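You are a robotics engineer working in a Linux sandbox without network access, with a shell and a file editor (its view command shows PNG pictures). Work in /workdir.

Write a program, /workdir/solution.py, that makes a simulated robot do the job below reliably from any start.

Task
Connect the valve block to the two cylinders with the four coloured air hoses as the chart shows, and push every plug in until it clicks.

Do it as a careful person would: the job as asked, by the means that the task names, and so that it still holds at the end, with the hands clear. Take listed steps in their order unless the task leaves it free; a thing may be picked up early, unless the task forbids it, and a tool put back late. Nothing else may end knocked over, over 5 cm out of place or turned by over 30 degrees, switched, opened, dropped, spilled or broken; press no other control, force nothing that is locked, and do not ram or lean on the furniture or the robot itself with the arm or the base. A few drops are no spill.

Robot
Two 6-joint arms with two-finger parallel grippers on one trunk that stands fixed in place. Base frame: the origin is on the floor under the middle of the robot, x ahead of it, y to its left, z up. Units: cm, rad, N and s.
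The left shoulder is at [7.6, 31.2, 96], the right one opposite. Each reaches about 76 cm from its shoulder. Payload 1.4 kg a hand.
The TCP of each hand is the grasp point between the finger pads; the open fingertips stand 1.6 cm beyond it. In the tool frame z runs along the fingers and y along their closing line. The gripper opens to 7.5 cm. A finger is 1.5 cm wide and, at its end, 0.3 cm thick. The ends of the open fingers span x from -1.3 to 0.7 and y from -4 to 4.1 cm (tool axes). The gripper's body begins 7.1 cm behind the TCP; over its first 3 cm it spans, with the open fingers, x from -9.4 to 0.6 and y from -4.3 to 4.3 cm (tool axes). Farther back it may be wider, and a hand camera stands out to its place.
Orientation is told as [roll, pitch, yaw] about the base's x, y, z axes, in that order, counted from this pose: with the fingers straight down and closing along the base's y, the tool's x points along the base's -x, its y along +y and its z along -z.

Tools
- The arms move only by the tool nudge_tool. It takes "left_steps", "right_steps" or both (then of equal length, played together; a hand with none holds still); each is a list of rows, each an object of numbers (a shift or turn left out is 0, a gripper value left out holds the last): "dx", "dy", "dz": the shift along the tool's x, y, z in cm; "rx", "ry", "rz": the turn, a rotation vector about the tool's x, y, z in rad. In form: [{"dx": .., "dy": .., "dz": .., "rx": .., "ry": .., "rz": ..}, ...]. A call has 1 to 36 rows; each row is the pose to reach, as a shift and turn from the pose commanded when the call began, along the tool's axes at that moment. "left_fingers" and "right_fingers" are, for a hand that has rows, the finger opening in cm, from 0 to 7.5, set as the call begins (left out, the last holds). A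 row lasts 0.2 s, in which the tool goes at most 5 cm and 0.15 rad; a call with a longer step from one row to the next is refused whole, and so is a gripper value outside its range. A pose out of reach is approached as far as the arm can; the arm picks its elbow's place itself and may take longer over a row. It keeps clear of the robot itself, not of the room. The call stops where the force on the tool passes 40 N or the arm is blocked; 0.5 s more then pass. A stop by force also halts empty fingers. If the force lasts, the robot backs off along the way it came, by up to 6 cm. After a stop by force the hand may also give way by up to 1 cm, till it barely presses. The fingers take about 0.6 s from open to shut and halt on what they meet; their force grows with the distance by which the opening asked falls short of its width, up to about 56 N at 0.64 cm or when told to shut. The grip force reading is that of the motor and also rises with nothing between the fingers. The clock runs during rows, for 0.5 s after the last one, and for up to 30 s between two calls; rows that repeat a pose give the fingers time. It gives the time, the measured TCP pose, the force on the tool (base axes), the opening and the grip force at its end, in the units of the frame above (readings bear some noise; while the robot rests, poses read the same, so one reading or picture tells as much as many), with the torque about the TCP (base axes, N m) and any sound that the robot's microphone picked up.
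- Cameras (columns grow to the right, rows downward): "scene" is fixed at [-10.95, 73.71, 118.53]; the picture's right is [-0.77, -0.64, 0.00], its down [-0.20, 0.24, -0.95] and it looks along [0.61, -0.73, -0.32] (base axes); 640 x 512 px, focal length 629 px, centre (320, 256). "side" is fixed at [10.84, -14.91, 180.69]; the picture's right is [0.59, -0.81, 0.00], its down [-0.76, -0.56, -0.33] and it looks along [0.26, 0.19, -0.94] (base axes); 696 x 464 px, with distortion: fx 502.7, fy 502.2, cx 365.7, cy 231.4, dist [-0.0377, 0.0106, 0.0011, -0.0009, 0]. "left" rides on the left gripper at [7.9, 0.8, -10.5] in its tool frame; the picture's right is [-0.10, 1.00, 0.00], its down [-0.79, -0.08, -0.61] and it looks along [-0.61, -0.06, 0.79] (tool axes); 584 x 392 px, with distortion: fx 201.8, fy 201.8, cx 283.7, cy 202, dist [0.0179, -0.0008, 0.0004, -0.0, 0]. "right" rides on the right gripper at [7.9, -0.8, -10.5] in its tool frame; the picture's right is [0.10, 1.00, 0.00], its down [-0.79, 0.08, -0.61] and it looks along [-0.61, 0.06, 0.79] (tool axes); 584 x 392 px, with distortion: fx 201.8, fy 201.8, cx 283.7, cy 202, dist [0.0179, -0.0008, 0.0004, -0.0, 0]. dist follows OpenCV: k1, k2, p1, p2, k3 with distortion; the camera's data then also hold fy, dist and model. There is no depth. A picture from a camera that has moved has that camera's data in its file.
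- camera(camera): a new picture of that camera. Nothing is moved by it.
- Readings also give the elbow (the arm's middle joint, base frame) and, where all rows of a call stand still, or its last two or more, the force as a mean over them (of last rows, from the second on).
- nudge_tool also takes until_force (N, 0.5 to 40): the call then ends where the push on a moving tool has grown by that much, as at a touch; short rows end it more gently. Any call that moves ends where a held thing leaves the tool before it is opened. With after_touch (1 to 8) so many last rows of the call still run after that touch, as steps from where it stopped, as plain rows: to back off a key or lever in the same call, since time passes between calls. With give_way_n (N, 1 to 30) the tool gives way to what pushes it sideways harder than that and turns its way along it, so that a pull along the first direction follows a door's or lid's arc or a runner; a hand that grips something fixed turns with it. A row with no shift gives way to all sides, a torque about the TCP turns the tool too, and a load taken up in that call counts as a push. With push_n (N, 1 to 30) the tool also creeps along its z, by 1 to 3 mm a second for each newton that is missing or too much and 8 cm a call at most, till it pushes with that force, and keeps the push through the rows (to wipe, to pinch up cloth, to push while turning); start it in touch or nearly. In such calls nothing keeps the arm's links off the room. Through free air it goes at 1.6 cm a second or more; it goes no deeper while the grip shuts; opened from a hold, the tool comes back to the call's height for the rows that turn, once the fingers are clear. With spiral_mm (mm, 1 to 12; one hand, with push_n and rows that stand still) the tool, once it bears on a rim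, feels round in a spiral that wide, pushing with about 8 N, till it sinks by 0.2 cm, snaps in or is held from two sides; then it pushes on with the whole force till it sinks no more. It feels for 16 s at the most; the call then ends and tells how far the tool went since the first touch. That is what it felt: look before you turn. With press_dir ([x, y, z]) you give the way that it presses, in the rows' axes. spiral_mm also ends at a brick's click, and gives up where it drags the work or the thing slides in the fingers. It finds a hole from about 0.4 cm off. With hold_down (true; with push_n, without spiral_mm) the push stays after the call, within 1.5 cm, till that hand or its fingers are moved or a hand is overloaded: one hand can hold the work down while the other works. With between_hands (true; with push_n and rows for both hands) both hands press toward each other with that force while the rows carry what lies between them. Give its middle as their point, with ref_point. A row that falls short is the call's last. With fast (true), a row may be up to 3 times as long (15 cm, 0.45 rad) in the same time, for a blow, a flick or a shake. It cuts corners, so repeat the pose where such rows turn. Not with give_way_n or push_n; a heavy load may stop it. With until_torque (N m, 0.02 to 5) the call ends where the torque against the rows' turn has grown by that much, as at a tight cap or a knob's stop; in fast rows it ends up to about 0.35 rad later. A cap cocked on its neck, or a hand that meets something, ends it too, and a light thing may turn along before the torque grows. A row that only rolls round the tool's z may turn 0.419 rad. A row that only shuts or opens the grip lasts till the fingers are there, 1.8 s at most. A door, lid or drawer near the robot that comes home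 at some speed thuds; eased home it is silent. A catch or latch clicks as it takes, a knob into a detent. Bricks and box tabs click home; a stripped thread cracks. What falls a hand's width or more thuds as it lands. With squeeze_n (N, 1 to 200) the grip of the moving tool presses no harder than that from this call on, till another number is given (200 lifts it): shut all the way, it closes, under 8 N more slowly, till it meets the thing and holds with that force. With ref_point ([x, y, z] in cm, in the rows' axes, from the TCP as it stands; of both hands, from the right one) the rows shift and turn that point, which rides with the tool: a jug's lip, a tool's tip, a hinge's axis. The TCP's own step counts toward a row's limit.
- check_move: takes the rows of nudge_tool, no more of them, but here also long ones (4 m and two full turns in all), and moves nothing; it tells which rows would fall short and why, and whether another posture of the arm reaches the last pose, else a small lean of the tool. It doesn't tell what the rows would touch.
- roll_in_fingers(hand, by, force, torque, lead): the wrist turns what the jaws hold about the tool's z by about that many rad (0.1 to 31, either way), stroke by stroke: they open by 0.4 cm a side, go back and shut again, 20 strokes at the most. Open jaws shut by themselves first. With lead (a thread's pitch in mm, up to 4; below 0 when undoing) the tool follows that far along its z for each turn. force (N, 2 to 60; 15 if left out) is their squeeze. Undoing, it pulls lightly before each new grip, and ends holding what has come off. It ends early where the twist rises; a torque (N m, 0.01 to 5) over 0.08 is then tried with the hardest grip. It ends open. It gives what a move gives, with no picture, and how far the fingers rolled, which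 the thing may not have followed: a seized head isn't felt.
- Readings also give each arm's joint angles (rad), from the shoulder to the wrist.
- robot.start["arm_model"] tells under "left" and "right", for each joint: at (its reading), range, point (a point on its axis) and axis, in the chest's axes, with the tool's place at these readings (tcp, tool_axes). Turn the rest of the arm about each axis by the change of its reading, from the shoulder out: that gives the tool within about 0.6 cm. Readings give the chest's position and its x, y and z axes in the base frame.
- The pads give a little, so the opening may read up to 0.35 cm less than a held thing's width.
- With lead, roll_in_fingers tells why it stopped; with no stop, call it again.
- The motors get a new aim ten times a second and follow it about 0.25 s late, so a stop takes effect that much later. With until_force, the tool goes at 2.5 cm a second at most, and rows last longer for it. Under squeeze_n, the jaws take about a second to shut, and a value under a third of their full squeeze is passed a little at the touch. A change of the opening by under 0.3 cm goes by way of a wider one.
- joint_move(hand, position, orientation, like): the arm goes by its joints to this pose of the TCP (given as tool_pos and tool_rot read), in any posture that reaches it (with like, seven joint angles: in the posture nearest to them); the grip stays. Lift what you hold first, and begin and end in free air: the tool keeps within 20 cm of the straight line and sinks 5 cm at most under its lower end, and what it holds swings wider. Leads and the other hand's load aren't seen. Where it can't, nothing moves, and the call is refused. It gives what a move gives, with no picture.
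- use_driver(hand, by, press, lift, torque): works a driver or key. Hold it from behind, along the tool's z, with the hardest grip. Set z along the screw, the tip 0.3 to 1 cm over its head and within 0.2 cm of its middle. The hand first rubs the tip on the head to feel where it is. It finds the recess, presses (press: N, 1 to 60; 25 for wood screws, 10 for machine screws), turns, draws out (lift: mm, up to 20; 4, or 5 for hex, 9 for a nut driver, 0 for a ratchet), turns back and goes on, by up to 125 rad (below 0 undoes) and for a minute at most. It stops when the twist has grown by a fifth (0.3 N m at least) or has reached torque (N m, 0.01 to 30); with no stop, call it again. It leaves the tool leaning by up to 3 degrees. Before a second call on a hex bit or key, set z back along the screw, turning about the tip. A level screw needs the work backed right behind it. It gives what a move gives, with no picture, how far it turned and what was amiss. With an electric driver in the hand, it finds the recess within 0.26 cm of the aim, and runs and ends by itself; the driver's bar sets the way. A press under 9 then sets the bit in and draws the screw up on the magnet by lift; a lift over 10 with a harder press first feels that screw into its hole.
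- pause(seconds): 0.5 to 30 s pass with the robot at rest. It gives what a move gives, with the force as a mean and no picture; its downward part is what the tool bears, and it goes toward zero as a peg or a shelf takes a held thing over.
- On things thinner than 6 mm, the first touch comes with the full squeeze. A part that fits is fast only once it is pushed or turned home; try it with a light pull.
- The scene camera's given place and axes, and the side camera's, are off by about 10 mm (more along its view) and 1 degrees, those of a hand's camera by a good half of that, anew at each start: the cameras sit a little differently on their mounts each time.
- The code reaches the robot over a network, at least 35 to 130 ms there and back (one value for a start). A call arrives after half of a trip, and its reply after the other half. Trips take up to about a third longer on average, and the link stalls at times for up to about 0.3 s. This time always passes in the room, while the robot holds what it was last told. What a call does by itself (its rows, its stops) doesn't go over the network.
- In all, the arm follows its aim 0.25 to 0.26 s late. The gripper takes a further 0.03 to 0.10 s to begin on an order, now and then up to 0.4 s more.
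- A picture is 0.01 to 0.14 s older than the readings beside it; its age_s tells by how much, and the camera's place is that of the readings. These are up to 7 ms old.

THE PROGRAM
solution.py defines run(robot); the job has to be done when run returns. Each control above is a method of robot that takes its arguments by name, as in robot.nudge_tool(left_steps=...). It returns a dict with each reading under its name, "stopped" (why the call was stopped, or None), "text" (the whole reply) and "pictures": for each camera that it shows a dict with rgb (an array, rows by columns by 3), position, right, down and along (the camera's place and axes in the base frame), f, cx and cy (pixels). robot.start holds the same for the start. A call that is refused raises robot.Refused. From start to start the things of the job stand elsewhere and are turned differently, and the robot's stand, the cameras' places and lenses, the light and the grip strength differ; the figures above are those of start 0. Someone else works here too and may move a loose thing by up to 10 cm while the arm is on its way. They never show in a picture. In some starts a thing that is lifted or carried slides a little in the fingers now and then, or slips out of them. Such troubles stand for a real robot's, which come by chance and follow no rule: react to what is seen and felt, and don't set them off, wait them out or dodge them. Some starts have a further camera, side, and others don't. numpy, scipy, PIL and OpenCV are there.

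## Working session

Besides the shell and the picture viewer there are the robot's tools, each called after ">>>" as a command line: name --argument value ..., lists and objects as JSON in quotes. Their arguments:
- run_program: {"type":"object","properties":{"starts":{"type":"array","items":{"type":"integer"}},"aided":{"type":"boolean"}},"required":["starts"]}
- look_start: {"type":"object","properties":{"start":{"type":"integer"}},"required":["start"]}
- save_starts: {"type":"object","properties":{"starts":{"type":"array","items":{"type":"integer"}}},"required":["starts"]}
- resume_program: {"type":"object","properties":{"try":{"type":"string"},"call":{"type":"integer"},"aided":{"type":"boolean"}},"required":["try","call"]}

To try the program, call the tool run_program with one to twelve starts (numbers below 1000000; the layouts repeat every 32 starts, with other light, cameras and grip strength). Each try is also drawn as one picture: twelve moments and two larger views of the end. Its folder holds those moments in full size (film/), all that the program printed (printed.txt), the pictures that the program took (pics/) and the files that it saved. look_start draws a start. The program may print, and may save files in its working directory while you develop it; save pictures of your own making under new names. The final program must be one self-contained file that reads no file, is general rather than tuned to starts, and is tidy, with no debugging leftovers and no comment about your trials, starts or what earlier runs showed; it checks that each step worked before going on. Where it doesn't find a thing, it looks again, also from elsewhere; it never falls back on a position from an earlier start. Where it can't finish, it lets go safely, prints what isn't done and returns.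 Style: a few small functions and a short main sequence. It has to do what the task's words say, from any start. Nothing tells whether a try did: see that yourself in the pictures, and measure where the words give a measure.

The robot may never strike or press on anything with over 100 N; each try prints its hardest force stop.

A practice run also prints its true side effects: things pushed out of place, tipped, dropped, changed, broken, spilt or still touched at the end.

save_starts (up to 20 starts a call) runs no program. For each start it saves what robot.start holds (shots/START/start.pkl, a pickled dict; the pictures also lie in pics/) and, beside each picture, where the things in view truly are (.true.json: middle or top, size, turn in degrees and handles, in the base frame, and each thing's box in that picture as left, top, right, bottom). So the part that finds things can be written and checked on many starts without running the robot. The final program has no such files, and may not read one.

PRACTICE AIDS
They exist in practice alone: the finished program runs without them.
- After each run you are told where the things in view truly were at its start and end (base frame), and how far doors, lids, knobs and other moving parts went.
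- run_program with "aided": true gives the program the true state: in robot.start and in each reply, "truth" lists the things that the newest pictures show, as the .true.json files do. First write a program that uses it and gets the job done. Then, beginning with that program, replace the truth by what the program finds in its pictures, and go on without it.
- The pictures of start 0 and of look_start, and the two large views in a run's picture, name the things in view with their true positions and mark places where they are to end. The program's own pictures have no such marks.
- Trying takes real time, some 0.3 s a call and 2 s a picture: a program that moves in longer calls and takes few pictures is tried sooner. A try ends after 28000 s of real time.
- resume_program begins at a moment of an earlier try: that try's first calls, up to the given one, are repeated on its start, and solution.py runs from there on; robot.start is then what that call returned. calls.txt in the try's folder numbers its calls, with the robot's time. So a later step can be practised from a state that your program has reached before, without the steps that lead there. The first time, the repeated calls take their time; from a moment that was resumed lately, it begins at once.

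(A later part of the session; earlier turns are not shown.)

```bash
        """Updates the estimate with a measurement; `extra` counts unknowns of that measurement alone."""
        n = len(self.x)
        z, information = solve(lambda z: residual(self.x + self.root @ z[:n], z[n:]), n + extra)
        self.x = self.x + self.root @ z[:n]
        self.root = self.root @ np.linalg.cholesky(np.linalg.inv(information)[:n, :n])
        return z[n:]

    def look(self, search=False):
        """Takes a picture and places it, by the block's face where that is in view."""
        pic = Picture(self.robot.camera(camera=self.name)['pictures'][self.name])
        links, read, play = self.forward(self.joints()), pic.read @ inv(self.mount), np.zeros(6)

        def tool(x, play):
            return self.correction(x, links) @ read @ shift(play * self.PLAY)
        if search:
            marks, pixels = track_face(pic, search_face(pic), (3, 0.15), (1.6, 0.7, 0.4))
        else:
            marks, pixels = track_face(pic, inv(tool(self.x, play) @ self.eye()), (0.7, 0.02), (1.0, 0.5))
        pic.marks = len(marks)
        if pic.marks >= 7:
            play = self.learn(lambda x, play: (pic.pixels(apply(inv(tool(x, play) @ self.eye(x)), marks)) - pixels).ravel() / 0.4, 6)
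        pic.tool = tool(self.x, play)
        pic.pose = pic.tool @ self.eye()
        return pic


def above(T, height=15):
    return frame((0, 0, max(0, height - T[2, 3]))) @ T


def find_fingertip(bright, pixel, down, k=4):
    side = np.array([-down[1], down[0]])
    a, b = np.meshgrid(np.arange(-28, 28, 1 / k), np.arange(-45, 28, 1 / k))
    patch = pick_up(bright, pixel + a[..., None] * side + b[..., None] * down, cv2.INTER_CUBIC)
    level = (np.percentile(patch[:20 * k], 8) + np.percentile(patch[-15 * k:], 30)) / 2
    _, labels, stats, _ = cv2.connectedComponentsWithStats((patch < level).astype(np.uint8))
    finger = labels == 1 + np.argmax(stats[1:, 4] * (stats[1:, 1] == 0))
    row = np.nonzero(finger.sum(1) >= 1.5 * k)[0][-1]
    return pixel + (np.nonzero(finger[row - k:row + 1])[1].mean() / k - 28) * side + (row / k - 45) * down


def learn_fingertips(arm, pics):
    """Ties the camera to the open fingers, which stay dark while the background changes."""
    bright = np.sort([pic.rgb.max(2) for pic in pics], axis=0)[-2]
    tips = [(0.62, s * (arm.get('grip_width') / 2 + 0.15), 1.22) for s in (-1, 1)]

    def project(x):
        return pics[0].pixels(apply(inv(arm.eye(x)), tips))
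    guess = project(arm.x)
    seen = np.array([find_fingertip(bright, pixel, unit(guess[1] - guess[0])[::-1] * [1, -1]) for pixel in guess])
    arm.learn(lambda x, _: (project(x) - seen).ravel() / 0.3)


def calibrate(arm):
    """Finds the block, then views it in several postures to learn the arm's errors."""
    s = arm.side
    arm.other.park()
    for place in ((34, 8 * s, 93), (30, 0, 95), (32, 16 * s, 97), (34, -6 * s, 92)):
        arm.go_read(hand_pose((32, 25 * s, 98), 0, 0.3), hand_pose(place, 0, 0.55), fingers=7.5)
        pics = [arm.look(search=True)]
        if pics[0].marks >= 7:
            break
    else:
        raise Unfinished('the valve block was not found')
    for x, y, z, yaw, lean in ((-10, 2, 14, 0, 0.1), (-11, -4, 12, 0.4, 0.6), (-9, 4, 9, 0, 0.55), (-10, 16, 12, -0.45, 0.3), (-13, 18, 16, 0.1, -0.1), (-12, 24, 14, -0.3, 0.7)):
        arm.go(hand_pose((x, s * y - arm.x[1] / 2, z), s * yaw, lean))
        pics.append(arm.look())
    learn_fingertips(arm, pics)


E
cat > 4_job.py <<'E'
# ---------------------------------------------------------------- planning

Plan = namedtuple('Plan', 'arm plug grip port')
OPENING = 3.6


class Unfinished(Exception):
    pass


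class Job:
    """The arms, which ports each hose belongs in, which are done and where the hoses were last seen."""

    def __init__(self, robot):
        readings = dict(robot.start)
        self.arms = [Arm(robot, name, readings) for name in ('left', 'right')]
        self.arms[0].other, self.arms[1].other = self.arms[::-1]
        self.wiring, self.seated, self.seen = {}, [], {}

    def open_ports(self, colour):
        return [port for port in self.wiring[colour] if port not in self.seated]

    def heights(self, points):
        """How high the block, the chart and the seated plugs stand at each point."""
        boxes = [(-0.3, 6.5, 0, 21.4, 8.4), (0.3, 6.5, 0, 19.5, 13), (16, 45, 0, 26, 8), (20, 45, 0, 26, 29)]
        boxes += [box for port in self.seated for box in ((-4, 0, PORTS[port], 1.2, 5.8), (-7, 0, PORTS[port], 0.5, 5))]
        x, y = points[:, 0], points[:, 1]
        return np.max([top * ((x > x0) & (x < x1) & (abs(y - middle) < half)) for x0, x1, middle, half, top in boxes], axis=0)

    def fits(self, arm, T, opening=OPENING):
        """Whether the arm reaches this pose and its hand can come down to it without touching anything."""
        points = apply(T, hand_hull(opening))
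        return (points[:, 2] > self.heights(points) - 0.2).all() and arm.reaches(T)


def hand_hull(opening):
    t = np.linspace(0, 1, 12)[:, None]
    fingers = [(1 - t) * [front0, s * (opening / 2 + 0.3), 1.2] + t * [front1, s * (opening / 2 + wide), -6.5]
               for s in (-1, 1) for front0, front1 in ((0.7, 0.8), (0.1, -3.5), (-0.5, -7.8)) for wide in (1.5, 3.2)]
    body = [(x, y, -7) for x in (-9.4, -5, 0.8) for y in (-4.5, -2, 0, 2, 4.5)]
    camera = [(x, y, z) for x, z in ((6.2, -9.2), (9.6, -9.2), (10.5, -12.5)) for y in (-3, -1, 1, 3)]
    return np.concatenate(fingers + [body, camera])


def grip_for(lean, turn=0.0, back=0.0):
    """The hand's pose in a plug's frame; `back` takes the grip from the body onto the hose behind it."""
    return frame((-back, 0, 0), (0, 0, turn)) @ hand_pose((-0.1 - 0.6 * lean, 0, 0.5 if back else 0.7), 0, lean)


def port_pose(port, depth=1.6, offset=(0, 0)):
    """A plug's pose on a port's axis with its tip that deep."""
    return frame((depth - PLUG_TIP, PORTS[port] + offset[0], PORT_Z + offset[1]))


def levelled(T):
    return posed(T[:3, 3], heading(T), np.arcsin(T[2, 0]))


def pairings(job, colour, plugs):
    """Each free plug with each port that it may go to, so that the two legs of the hose do not cross."""
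    ports = job.open_ports(colour)
    if len(plugs) < 2 or len(ports) < 2:
        return [(plug, port) for port in sorted(ports) for plug in plugs]
    ahead = plugs[0][:3, 0] + plugs[1][:3, 0]
    left_first = sorted(plugs[:2], key=lambda plug: ahead[1] * plug[0, 3] - ahead[0] * plug[1, 3])
    return sorted(zip(left_first, sorted(ports, key=PORTS.get, reverse=True)), key=lambda pair: pair[1])


def nearest_first(job, place):
    return sorted(job.arms, key=lambda arm: -arm.side * (place[1] + arm.x[1]))


def plan_insertion(job, colour, plugs):
    for plug, port in pairings(job, colour, plugs):
        for arm in nearest_first(job, (0, PORTS[port])):
            for grip in map(grip_for, (0.65, 0.75, 0.58)):
                if job.fits(arm, plug @ grip) and arm.reaches(port_pose(port) @ grip) and arm.reaches(port_pose(port, -4) @ grip):
                    return Plan(arm, plug, grip, port)


def plan_move(job, colour, plugs):
    """Any grip by which a plug can be laid in a better place: on its body, or else on the hose behind it."""
    for back in (0, 4.5):
        for lean, turn in ((0.3, 0), (0.6, 0), (0.3, np.pi), (0, 0), (0, np.pi), (0.75, 0), (0.6, np.pi)):
            for plug in plugs:
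                for arm in nearest_first(job, plug[:2, 3]):
                    if job.fits(arm, plug @ grip_for(lean, turn, back)):
                        return Plan(arm, plug, grip_for(lean, turn, back), None)


def rest_place(job, colour, arm, grip):
    """Where to lay a plug so that a hand can take it from there into its port."""
    ports = job.open_ports(colour)
    taken = np.array([PORTS[port] for port in job.seated] + [99])
    target = np.mean([PORTS[port] for port in job.wiring[colour]])
    takers = [a for a in job.arms if a.reaches(port_pose(max(ports)) @ grip_for(0.75))]

    def cost(x, y, yaw):
        return abs(y - target) / 4 + abs(x + 8) / 3 + 3 * abs(yaw) - min(abs(taken - y).min(), 5.5)
    options = sorted(((x, y, yaw) for x in (-8, -12) for y in np.arange(-18, 18.1, 2) for yaw in (0, -0.5, 0.5, -1.1, 1.1, -1.7, 1.7)), key=lambda o: cost(*o))
    for picky in (True, False):
        for x, y, yaw in options:
            place = posed((x, y, PLUG_Z + 0.2), yaw)
            if job.fits(arm, place @ grip) and not (picky and not any(job.fits(a, place @ grip_for(0.65)) for a in takers)):
                return place


# ---------------------------------------------------------------- finding the plugs

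def free_plugs(job, pic, colour):
    """The plugs of this colour that lie on the table in the picture, the surest first."""
    found = []
    for spot in thick_spots(pic, colour):
        sight = unit(spot - pic.pose[:3, 3])
        seated = any(np.linalg.norm(np.cross(port_pose(port)[:3, 3] - spot, sight)) < 1.6 for port in job.wiring[colour] if port in job.seated)
        if not seated and -30 < spot[0] < 34 and abs(spot[1]) < 70 and not (0.5 < spot[0] and abs(spot[1]) < 20 and spot[0] < 7):
            error, plug = fit_spot(pic, colour, spot)
            if error < 0.4 and all(distance(plug, other) > 1.6 for _, other in found):
                found.append((error, plug))
    return [levelled(plug) for _, plug in sorted(found, key=lambda f: f[0])]


def view(job, place, height, arms=None):
    """Brings a camera over a place and takes a picture, if either arm can."""
    for back, lean in ((3, 0.15), (8, 0.4), (15, 0.65)):
        for arm in arms or sorted(nearest_first(job, place), key=lambda arm: arm.parked):
            yaw = arm.bearing(place) / 2
            T = posed((*place[:2], 0), yaw) @ hand_pose((-back, 0, height), 0, lean)
            if job.fits(arm, T, 7.5):
                arm.travel(T, fingers=7.5)
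                return arm.look()


def locate(job, colour):
    """The free plugs of a hose: looks closely where they were last seen, then searches the table."""
    for place in [None] + [(x, y) for x in (-8, 8, -20) for y in (0, 30, -30)]:
        if place:
            pic = view(job, place, 20)
            note_hoses(job, pic, [colour])
        if colour in job.seen:
            pic = view(job, job.seen.pop(colour), 13)
            plugs = free_plugs(job, pic, colour) if pic else []
            if plugs:
                job.seen[colour] = plugs[0][:2, 3]
                return plugs[:len(job.open_ports(colour))]
    return []


def note_hoses(job, pic, colours):
    for colour in colours if pic else ():
        plugs = free_plugs(job, pic, colour)[:2]
        if plugs:
            job.seen[colour] = np.mean([plug[:2, 3] for plug in plugs], axis=0)


def refind(pic, colour, plug):
    """The plug's pose from a close picture, or None where it no longer lies there."""
    error, T = fit_outline(pic, colour, inv(pic.pose) @ plug, np.array([1, 1, 0.4, 0.1, 0.1, 0.3]))
    if error < 0.45:
        return levelled(pic.pose @ T)


# ---------------------------------------------------------------- handling

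def take(job, colour, plan):
    """Closes in on the plug with the camera and grips it; tells whether it is held."""
    arm, plug, grip, _ = plan
    for stage, rise in enumerate((8, 3.5, 1.5)):
        (arm.go if stage else arm.travel)(frame((0, 0, rise)) @ plug @ frame((-rise / 4, 0, 0)) @ grip, fingers=OPENING)
        plug = refind(arm.look(), colour, plug)
        if plug is None or not job.fits(arm, plug @ grip):
            arm.go(above(arm.pose()))
            return False
    if abs(plug[2, 0]) < 0.1 and plug[2, 3] < PLUG_Z + 0.35:
        plug = posed(plug[:3, 3], heading(plug))
    arm.go(plug @ grip, step=0.6)
    plug = refind(arm.look(), colour, plug) if False else plug
    width = arm.grip(0)
    arm.held = inv(arm.pose()) @ plug
    on_body = np.linalg.norm(grip[:2, 3]) < 1.5
    if (1.5 < width < 2.2 if on_body else 0.15 < width < 0.8) and (plan.port is None or measure_held(arm, colour, True)):
        return True
    let_go(arm)
    return False


def measure_held(arm, colour, fresh=False):
    """Updates the held plug's pose in the hand from a new picture, and returns that picture."""
    pic, eye = arm.look(), arm.eye()
    if arm.get('grip_width') < 1.4:
        return None
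    if fresh:
        ahead = unit(arm.held[:3, 0] * [1, 0, 1])
        arm.held[:3, :3], arm.held[1, 3] = np.c_[ahead, (0, 1, 0), np.cross(ahead, (0, 1, 0))], 0
    fixed, start = np.array([0.7, 0.15, 0.5, 0.1, 0.008, 0.008]), inv(eye) @ arm.held
    score, T = fit_edges(pic, start, fixed)
    if fresh or score < 0.45 or np.linalg.norm(pic.pixels(T[:3, 3]) - pic.pixels(start[:3, 3])) > 1.5:
        _, start = fit_outline(pic, colour, start, np.array([0.7, 0.15, 0.5, 0.1, 0.008 if fresh else 0.15, 0.008]))
        score, T = max((fit_edges(pic, start @ frame(turn=(roll, 0, 0)), fixed) for roll in (0, np.pi / 6)), key=lambda fit: fit[0])
    arm.held, arm.score = eye @ T, score
    return pic if score > 0.3 else None


def let_go(arm):
    arm.grip(OPENING - 0.2)
    arm.held, T = None, arm.pose()
    arm.go(frame((-0.5, 0, 4)) @ T, above(frame((-3, 0, 4)) @ T))


def hanging(arm, x, y):
    """A high pose of the hand at which the hose's other plug dangles clear of the table."""
    options = [hand_pose((x, y * pull, z), arm.bearing((x, y)) * turn, 1.1) for pull in (1, 0.8, 0.6, 0.3) for z in (47, 43) for turn in (0, 0.5, 1)]
    return next((T for T in options if arm.reaches(T)), options[-1])


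def carry(arm, goal, landing=None):
    """Brings the held plug to a pose in front of the block. With `landing`, the whole hose is lifted
    over the others, so that its other plug comes down at that y."""
    here, there = arm.pose(), goal @ inv(arm.held)
    if landing is None:
        return arm.go(above(here, 7), above(frame((min(0, -8 - here[0, 3]), 0, 0)) @ here, 10), above(there, 10), there, step=2.5)
    aside = frame((0, landing - goal[1, 3], 0)) @ there
    arm.go(above(here, 8), hanging(arm, min(here[0, 3], -4), here[1, 3]), hanging(arm, -2, landing), step=2.5)
    return arm.go(above(aside, 22) if arm.reaches(above(aside, 22)) else above(there, 22), aside if arm.reaches(aside) else there, there, step=2)


def lay_down(job, colour, arm, grip):
    place = rest_place(job, colour, arm, grip)
    if place is None:
        place = posed((*(arm.pose() @ inv(grip))[:2, 3], PLUG_Z + 0.2), heading(arm.pose() @ inv(grip)))
    arm.held = inv(grip)
    far = len(job.open_ports(colour)) == 2 and abs(arm.pose()[1, 3] - place[1, 3]) > 12
    carry(arm, frame((0, 0, 3)) @ place, place[1, 3] if far else None)
    arm.go(place @ grip, step=1)
    job.seen[colour] = place[:2, 3]
    let_go(arm)


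def push(arm, goal, forces):
    """Brings the held plug to a pose, then pushes with each force in turn; tells whether it clicked."""
    read = arm.to_read(goal @ inv(arm.held))
    path = [arm.aim]
    for force in forces:
        last, T = path[-1], arm.strained(read, np.array(force, float))
        n = int(np.ceil(max(np.linalg.norm(gap(last, T)[:3]) / (0.4 if len(path) == 1 else 3), 0.5)))
        path += [last @ shift(gap(last, T) * k / n) for k in range(1, n + 1)]
    return 'snap' in str(arm.follow(path[1:]).get('heard'))


def tip_in_port(arm, colour, port):
    """The held plug's tip relative to the port's mouth, from a new picture; None if the plug is lost."""
    pic = measure_held(arm, colour)
    if pic:
        return apply(pic.tool @ arm.held, (PLUG_TIP, 0, 0)) - (0, PORTS[port], PORT_Z)


def plug_in(job, colour, arm, port):
    """Feels for the hole where it is likeliest, then pushes the plug home; tells whether it clicked."""
    grid = np.stack(np.meshgrid(*[np.arange(-0.8, 0.81, 0.05)] * 2), -1).reshape(-1, 2)
    belief = 1 / (1 + ((grid / (0.15, 0.22)) ** 2).sum(1)) ** 2
    stir = [(4, np.cos(a), np.sin(a)) for a in np.arange(8) * np.pi / 2]
    for _ in range(12):
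        offset = grid[belief.argmax()]
        for depth in (-2.6, -1.6, -0.9, -0.35):
            arm.go(port_pose(port, depth, offset) @ inv(arm.held), step=0.6)
            if depth < -1 and tip_in_port(arm, colour, port) is None:
                return False
        push(arm, port_pose(port, 0.8, offset), [(0, 0, 0)] + stir + [(5, 0, 0), (1, 0, 0)])
        tip = tip_in_port(arm, colour, port)
        if tip is None:
            return False
        if tip[0] > 0.5:
            for top in (22, 25, 28):
                if push(arm, port_pose(port, 1.4, tip[1:]), [(f, 0, 0) for f in (4, 10, 15, top - 3, top, top, top, 10, 0)]):
                    return True
        belief *= 1 - 0.8 * np.exp(-((grid - tip[1:]) ** 2).sum(1) / 0.18 ** 2)
        push(arm, port_pose(port, -2.6, tip[1:]), [(0, 0, 0)])
    return False


def connect(job, colour):
    """Works on one hose until both its plugs are seated."""
    for _ in range(10):
        ports = job.open_ports(colour)
        if not ports:
            return
        plugs = locate(job, colour)
        plan = plan_insertion(job, colour, plugs) or plan_move(job, colour, plugs)
        if plan is None or not take(job, colour, plan):
            continue
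        arm, port = plan.arm, plan.port
        if port is not None:
            landing = PORTS[port] + 8 * np.sign(sum(PORTS[p] - PORTS[port] for p in ports)) if len(ports) == 2 else None
            carry(arm, frame((0, 0, 1.5)) @ port_pose(port, -4.5), landing)
            if landing is not None:
                job.seen[colour] = np.array([-7, landing])
            if plug_in(job, colour, arm, port):
                job.seated.append(port)
                let_go(arm)
                continue
        lay_down(job, colour, arm, plan.grip)


def run(robot):
    job = Job(robot)
    job.wiring = {'red': '1B', 'yellow': '2D', 'blue': '3A', 'green': '4C'}
    for arm in job.arms:
        calibrate(arm)
        note_hoses(job, view(job, (0, 32 * arm.side), 20, [arm]), [c for c in job.wiring if c not in job.seen])
    for colour in sorted(job.wiring, key=lambda c: abs(job.seen.get(c, (0, 99))[1])):
        connect(job, colour)
    for arm in job.arms:
        arm.park()
    print('seated', job.seated)
E
cat > 9_trace.py <<'E'


# ---- development tracing ----
import pickle, sys, time
np.set_printoptions(precision=2, suppress=True, linewidth=200)
LOG = []
TRACE = open('trace.txt', 'w')
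STACK = []
NOW = {}
def say(*a):
    print(f"{NOW.get('n',0):3d} {NOW.get('time',0):5.0f}", *a, file=TRACE, flush=True)
def brief(v):
    if isinstance(v, np.ndarray) and v.shape == (4, 4):
        return f"<{v[0,3]:.1f} {v[1,3]:.1f} {v[2,3]:.2f} y{np.degrees(heading(v)):.0f} p{np.degrees(np.arcsin(v[2,0])):.0f}>"
    if isinstance(v, Plan): return f"Plan({v.arm.name} {brief(v.plug)} lean {np.arcsin(abs(v.grip[0,2])):.2f} turn {v.grip[1,1]<0} back {-v.grip[0,3]:.1f} {v.port})"
    if isinstance(v, (list, tuple)): return '[' + ' '.join(brief(x) for x in v[:4]) + ']'
    if isinstance(v, Arm): return v.name
    if isinstance(v, Picture): return f'pic{v.k}/{v.marks}'
    if isinstance(v, Job): return ''
    if isinstance(v, (float, np.floating)): return f'{v:.2f}'
    return str(v)
def traced(name, extra=None):
    f = globals()[name]
    def g(*a, **k):
        STACK.append(name)
        try: r = f(*a, **k)
        finally: STACK.pop()
        say(' ' * len(STACK) + name, *[brief(x) for x in a], '->', brief(r), extra(a, r) if extra else '')
        return r
    globals()[name] = g
def true_plugs(colour):
    return ' TRUE ' + ' '.join(f"({t['centre'][0]},{t['centre'][1]},{t['centre'][2]} t{t.get('tilt')})" for t in NOW.get('truth', []) if t['name'] == colour + ' plug') if 'truth' in NOW else ''
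for n_ in ('locate', 'plan_insertion', 'plan_move', 'take', 'carry', 'lay_down', 'plug_in', 'connect', 'let_go', 'rest_place', 'read_chart', 'looks_seated', 'refind', 'free_plugs'):
    if n_ in globals(): traced(n_)
traced('calibrate', lambda a, r: f'{a[0].x[:4]} {np.degrees(a[0].x[6:11])} {a[0].x[14:17]}')
traced('measure_held', lambda a, r: f"held {(hand_pose((0,0,0),0,0.65) @ a[0].held)[:3,3]} pitch {np.degrees(np.arcsin((hand_pose((0,0,0),0,0.65) @ a[0].held)[2,0])):.1f} score {getattr(a[0],'score',0):.2f} w {a[0].get('grip_width')}")
traced('tip_in_port', lambda a, r: true_plugs(a[1]))
_push = push
def push(arm, goal, forces):
    r = _push(arm, goal, forces); say('  push', brief(goal), max(f[0] for f in forces), '->', r, arm.get('force')); return r
_look = Arm.look
def look_(self, **k):
    pic = _look(self, **k); pic.k = len(LOG)
    LOG.append(dict(raw=NOW['raw'], pose=pic.pose, tool=pic.tool, marks=pic.marks, arm=self.name, n=NOW['n'], stack=list(STACK), held=None if self.held is None else self.held.copy(), truth=NOW.get('truth'), width=float(self.get('grip_width')), x=self.x.copy()))
    return pic
Arm.look = look_
class Spy:
    def __init__(s, r): s.r = r; s.start = r.start; s.Refused = r.Refused
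    def __getattr__(s, name):
        f = getattr(s.r, name)
        def g(**a):
            r = f(**a); NOW['n'] = NOW.get('n', 0) + 1
            if 'time' in r: NOW['time'] = r['time']
            if 'truth' in r: NOW['truth'] = r['truth']
            if name == 'camera':
                raw = dict(r['pictures'][a['camera']]); NOW['raw'] = raw
            if r.get('stopped') or r.get('heard'): say('   !!', STACK[-1:], r.get('stopped'), r.get('heard'))
            return r
        return g
_run = run
def run(robot):
    t = time.time()
    try: _run(Spy(robot))
    finally:
        for e in LOG: e['raw']['rgb'] = cv2.imencode('.png', e['raw']['rgb'])[1] if False else None
        pickle.dump(LOG, open('log.pkl', 'wb')); print('real', round(time.time() - t))
E
cat > ../build.sh <<'E'
#!/bin/bash
cd /workdir/dev/src; cat 1_base.py 2_plug.py 3_arm.py 4_job.py > ../main.py
if [ "$1" = final ]; then cp ../main.py /workdir/solution.py; else cat ../main.py 9_trace.py > /workdir/solution.py; fi
python3 -m py_compile /workdir/solution.py
E
chmod +x ../build.sh; ../build.sh; cat ../../runs/010_start10/pics/003_right.json; grep -c camera ../../runs/010_start10/calls.txt; ls ../../runs/010_start10/pics | head -20; grep -n camera ../../runs/010_start10/calls.txt | head -5; df -h /workdir | tail -1
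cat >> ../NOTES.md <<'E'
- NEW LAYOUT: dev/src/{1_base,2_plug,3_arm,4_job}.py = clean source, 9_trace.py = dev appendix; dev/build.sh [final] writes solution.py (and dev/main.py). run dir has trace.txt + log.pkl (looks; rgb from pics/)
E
```

```text
31
000_left.json
000_left.png
000_right.json
000_right.png
000_scene.json
000_scene.png
000_side.json
000_side.png
004_right.json
004_right.png
006_right.json
006_right.png
009_right.json
009_right.png
011_right.json
011_right.png
013_right.json
013_right.png
016_right.json
016_right.png
3:3 5.2 s camera
5:5 9.1 s camera
7:7 11.0 s camera
9:9 12.7 s camera
11:11 14.5 s camera
/dev/vda        252G  2.3G   79G   3% /cat: ../../runs/010_start10/pics/003_right.json: No such file or directory
```

```bash
cd /workdir; cat dev/build.sh; wc dev/src/*; cat dev/src/1_base.py
```

```text
#!/bin/bash
cd /workdir/dev/src; cat 1_base.py 2_plug.py 3_arm.py 4_job.py > ../main.py
if [ "$1" = final ]; then cp ../main.py /workdir/solution.py; else cat ../main.py 9_trace.py > /workdir/solution.py; fi
python3 -m py_compile /workdir/solution.py
  249  1550 10302 dev/src/1_base.py
  116   852  5855 dev/src/2_plug.py
  218  1317 10872 dev/src/3_arm.py
  314  2035 14694 dev/src/4_job.py
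   66   377  3475 dev/src/9_trace.py
  963  6131 45198 total
"""Plugs the four air hoses into the valve block and the two cylinders as the chart shows.

Places are in the block's frame, in cm: the origin lies on the table under the middle of the valve
block's face, x points into that face and y to the left. A plug's frame lies in the middle of its
hexagonal body, with x towards its tip.
"""
from collections import namedtuple
from functools import cached_property

import cv2
import numpy as np
from scipy.spatial.transform import Rotation

TABLE = 74.0
PORT_Z = 4.5
PORTS = {'A': 18.8, 'B': 13.2, '1': 6.3, '2': 2.1, '3': -2.1, '4': -6.3, 'C': -13.2, 'D': -18.8}
HUES = {'red': (1, 14), 'yellow': (49, 9), 'green': (140, 25), 'blue': (221, 13), 'brass': (38, 14)}
PLUG_Z, PLUG_TIP = 0.9, 3.4
DOWN = np.diag([-1.0, 1.0, -1.0])


# ---------------------------------------------------------------- geometry

def spin(turn):
    return cv2.Rodrigues(np.asarray(turn, float))[0]


def frame(pos=(0, 0, 0), turn=(0, 0, 0)):
    T = np.eye(4)
    T[:3, :3], T[:3, 3] = spin(turn), pos
    return T


def inv(T):
    back = np.eye(4)
    back[:3, :3], back[:3, 3] = T[:3, :3].T, -T[:3, 3] @ T[:3, :3]
    return back


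def apply(T, points):
    return np.asarray(points, float) @ T[:3, :3].T + T[:3, 3]


def shift(x):
    return frame(x[:3], x[3:6])


def gap(A, B):
    """The shift and turn from pose A to pose B, in A's axes."""
    D = inv(A) @ B
    return np.r_[D[:3, 3], Rotation.from_matrix(D[:3, :3]).as_rotvec()]


def hinge(point, turn):
    T = frame(turn=turn)
    T[:3, 3] = point - T[:3, :3] @ point
    return T


def heading(T):
    return np.arctan2(T[1, 0], T[0, 0])


def distance(A, B):
    return np.linalg.norm(A[:3, 3] - B[:3, 3])


def posed(pos, yaw, pitch=0.0):
    return frame(pos, (0, 0, yaw)) @ frame(turn=(0, -pitch, 0))


def hand_pose(pos, yaw, lean):
    """The fingers point down, leaning by `lean` towards the direction `yaw`."""
    T = posed(pos, yaw, lean)
    T[:3, :3] = T[:3, :3] @ DOWN
    return T


def unit(v):
    return v / (np.linalg.norm(v, axis=-1, keepdims=True) + 1e-9)


def solve(residual, n, steps=6, eps=1e-3):
    """Least squares over n unknowns that are scaled to a prior of mean 0 and spread 1."""
    z = np.zeros(n)
    for _ in range(steps):
        r = residual(z)
        J = np.array([(residual(z + d) - r) / eps for d in np.eye(n) * eps]).T
        information = J.T @ J + np.eye(n)
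        step = np.linalg.solve(information, J.T @ r + z)
        z = z - step
        if abs(step).max() < 0.01:
            break
    return z, information


def soften(errors):
    """Takes the weight off the rows of errors that are much longer than 1."""
    return (unit(errors) * np.sqrt(np.log1p((errors ** 2).sum(1, keepdims=True)))).ravel()


# ---------------------------------------------------------------- pictures

class Picture:
    """A white-balanced picture with its lens; `pose` is the camera's place in the block's frame."""

    def __init__(self, raw):
        self.K = np.array([[raw['f'], 0, raw['cx']], [0, raw.get('fy', raw['f']), raw['cy']], [0, 0, 1.0]])
        self.dist = np.array(raw.get('dist', np.zeros(5)), float)
        rgb = raw['rgb'].astype(np.float32)
        grey = rgb.mean(2)
        self.rgb = rgb / np.median(rgb[(np.ptp(rgb, axis=2) < 0.3 * grey) & (grey > np.percentile(grey, 40))], axis=0)
        u, _, v = np.linalg.svd(np.array([raw['right'], raw['down'], raw['along']], float).T)
        self.read = frame(raw['position'])
        self.read[:3, :3] = u @ v
        self.pose = self.tool = None

    def pixels(self, points):
        """Projects points given in the camera's frame."""
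        x, y = np.moveaxis(points[..., :2] / np.maximum(points[..., 2:], 1e-3), -1, 0)
        k1, k2, p1, p2, k3 = self.dist
        r = np.minimum(x * x + y * y, 6)
        g = 1 + r * (k1 + r * (k2 + r * k3))
        flat = np.stack([x * g + 2 * p1 * x * y + p2 * (r + 2 * x * x), y * g + p1 * (r + 2 * y * y) + 2 * p2 * x * y], -1)
        return flat * self.K.diagonal()[:2] + self.K[:2, 2]

    def on_plane(self, pixels, z):
        """Where the pixels' rays meet the level plane at height z, and at which depth."""
        rays = cv2.undistortPoints(np.array(pixels, float).reshape(-1, 1, 2), self.K, self.dist)[:, 0]
        rays = np.c_[rays, np.ones(len(rays))] @ self.pose[:3, :3].T
        depth = (z - self.pose[2, 3]) / np.minimum(rays[:, 2], -1e-3)
        return self.pose[:3, 3] + rays * depth[:, None], depth

    def sample(self, points, image=None):
        """The picture's values at a two-dimensional array of points given in the camera's frame."""
        return pick_up(self.rgb if image is None else image, self.pixels(points))

    @cached_property
    def maps(self):
        """For each hose colour, brass and black: its share in each pixel."""
        rgb = cv2.GaussianBlur(self.rgb, (0, 0), 0.5)
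        top, chroma = rgb.max(2), np.ptp(rgb, axis=2)
        hue = cv2.cvtColor(rgb, cv2.COLOR_RGB2HSV)[..., 0]
        vivid = np.clip((chroma / (top + 0.08) - 0.3) / 0.1, 0, 1)
        maps = {'black': np.clip((0.5 - top) / 0.15, 0, 1) * np.clip((0.2 - chroma) / 0.08, 0, 1)}
        for name, (middle, width) in HUES.items():
            like = np.clip((width - abs((hue - middle + 180) % 360 - 180)) / 4 + 0.5, 0, 1)
            peak = cv2.dilate(like * vivid * chroma, np.ones((5, 5), np.uint8))
            maps[name] = like * np.clip(2 * chroma / np.maximum(peak, 0.1) - 0.5, 0, 1) * np.clip(peak / 0.1 - 0.5, 0, 1)
        return maps


def pick_up(image, pixels, how=cv2.INTER_LINEAR):
    return cv2.remap(image, pixels.astype(np.float32), None, how)


# ---------------------------------------------------------------- the block's face

BODIES = (('CLAMP', 16, 5.0, 4.2, (0.27, 0.27, 0.27)), ('VALVES', 0, 8.9, 4.5, (1.0, 1.0, 1.0)), ('LIFT', -16, 5.0, 2.5, (0.33, 0.58, 0.64)))
MARKS = ([(y, PORT_Z, 1.2, 1.2) for y in PORTS.values()] + [(y, PORT_Z + 2.3, 1.1, 1.1) for y in PORTS.values()]
         + [(body[1] + d, PORT_Z - 3.2, 1.3, 0.9) for body in BODIES for d in (-2.8, 0, 2.8)])


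def draw_face(scale, n=40):
    """The front of the valve block and the cylinders, at `scale` pixels a cm."""
    image = np.full((round(9.5 * n), 44 * n, 3), 0.85, np.float32)

    def at(y, z):
        return int(round((22 - y) * n - 0.5)), int(round((8.5 - z) * n - 0.5))

    def plate(y, z, w, h, colour):
        cv2.rectangle(image, at(y + w / 2, z + h / 2), at(y - w / 2, z - h / 2), colour, -1)

    def write(text, y, z, w, h):
        ink = cv2.putText(np.zeros((120, 100 * len(text)), np.uint8), text, (10, 100), cv2.FONT_HERSHEY_SIMPLEX, 3, 255, 12)
        a, b, c, d = cv2.boundingRect(ink)
        ink = cv2.resize(ink[b:b + d, a:a + c], (round(w * n), round(h * n)), interpolation=cv2.INTER_AREA)
        u, v = at(y + w / 2, z + h / 2)
        image[v:v + ink.shape[0], u:u + ink.shape[1]] *= 1 - 0.8 * ink[..., None] / 255

    for name, y, half, width, colour in BODIES:
        plate(y, 4, 2 * half, 8, colour)
        plate(y, PORT_Z - 3.15, 7, 1.35, (1.25,) * 3)
        write(name, y, PORT_Z - 3.15, width, 0.85)
    for name, y in PORTS.items():
        plate(y, PORT_Z + 2.3, 1.7, 1.7, (1.3,) * 3)
        write(name, y, PORT_Z + 2.3, 0.75 if name.isdigit() else 1.0, 1.1)
        ring = [at(y + 1.1 * np.sin(a), PORT_Z + 1.1 * np.cos(a)) for a in np.arange(6) * np.pi / 3]
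        cv2.fillPoly(image, [np.array(ring)], (1.0, 0.78, 0.36))
        cv2.circle(image, at(y, PORT_Z), round(0.6 * n), (1.0 if name.isdigit() else 0.6,) * 3, -1)
        cv2.circle(image, at(y, PORT_Z), round(0.42 * n), (0.22,) * 3, -1)
    return cv2.resize(image, (44 * scale, round(9.5 * scale)), interpolation=cv2.INTER_AREA)


FACE = cv2.GaussianBlur(draw_face(10), (0, 0), 0.8)


def face_grid(scale, margin_y, margin_z):
    y = 22 + margin_y - (np.arange(round((44 + 2 * margin_y) * scale)) + 0.5) / scale
    z = 8.5 + margin_z - (np.arange(round((9.5 + 2 * margin_z) * scale)) + 0.5) / scale
    Y, Z = np.meshgrid(y, z)
    return np.stack([0 * Y, Y, Z], -1)


def search_face(pic):
    """The block's rough pose in the camera's frame, from a search over the table."""
    face, grid, blurred = cv2.GaussianBlur(draw_face(2), (0, 0), 0.5), face_grid(2, 20, 12), cv2.GaussianBlur(pic.rgb, (0, 0), 1.3)
    found = []
    for x in np.arange(41, 66, 1.5):
        for yaw in np.radians(np.arange(-20, 21, 5)):
            for roll in np.radians(np.arange(-6, 7, 3)):
                T = inv(pic.read) @ frame((x, 0, TABLE), (roll, 0, yaw))
                _, score, _, (u, v) = cv2.minMaxLoc(cv2.matchTemplate(pic.sample(apply(T, grid), blurred), face, cv2.TM_CCOEFF_NORMED))
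                found.append((score, T @ frame((0, 20 - u / 2, 12 - v / 2))))
    return max(found, key=lambda f: f[0])[1]


def summit(a, b, c):
    return 0.5 * (a - c) / (a - 2 * b + c - 1e-9)


def match_marks(pic, T, reach):
    """The ports, labels and plates that show within `reach` of where T puts them, and their pixels."""
    n = round(10 * reach)
    flat = pic.sample(apply(T, face_grid(10, n / 10, n / 10)))
    marks, seen = [], []
    for y, z, w, h in MARKS:
        a, b, c, d = (round(10 * v) for v in (22 - y - w, 22 - y + w, 8.5 - z - h, 8.5 - z + h))
        scores = cv2.matchTemplate(flat[c:d + 2 * n, a:b + 2 * n], FACE[c:d, a:b], cv2.TM_CCOEFF_NORMED)
        _, score, _, (u, v) = cv2.minMaxLoc(scores)
        if score > 0.6 and 0 < u < 2 * n and 0 < v < 2 * n:
            marks.append((0, y, z))
            seen.append((0, y - (u + summit(*scores[v, u - 1:u + 2]) - n) / 10, z - (v + summit(*scores[v - 1:v + 2, u]) - n) / 10))
    return np.reshape(marks, (-1, 3)), pic.pixels(apply(T, np.reshape(seen, (-1, 3))))


def track_face(pic, guess, spread, reaches):
    """The marks of the face that agree on one camera pose near the guess, and their pixels."""
    T, spread = guess, np.repeat(spread, 3)
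    for reach in reaches:
        marks, pixels = match_marks(pic, T, reach)
        if len(marks) < 4:
            return marks, pixels
        z, _ = solve(lambda z: 1.5 * soften((pic.pixels(apply(shift(z * spread) @ guess, marks)) - pixels) / (0.4 + reach / 2)), 6, 15)
        T = shift(z * spread) @ guess
    good = np.linalg.norm(pic.pixels(apply(T, marks)) - pixels, axis=1) < 1.3
    return marks[good], pixels[good]
```

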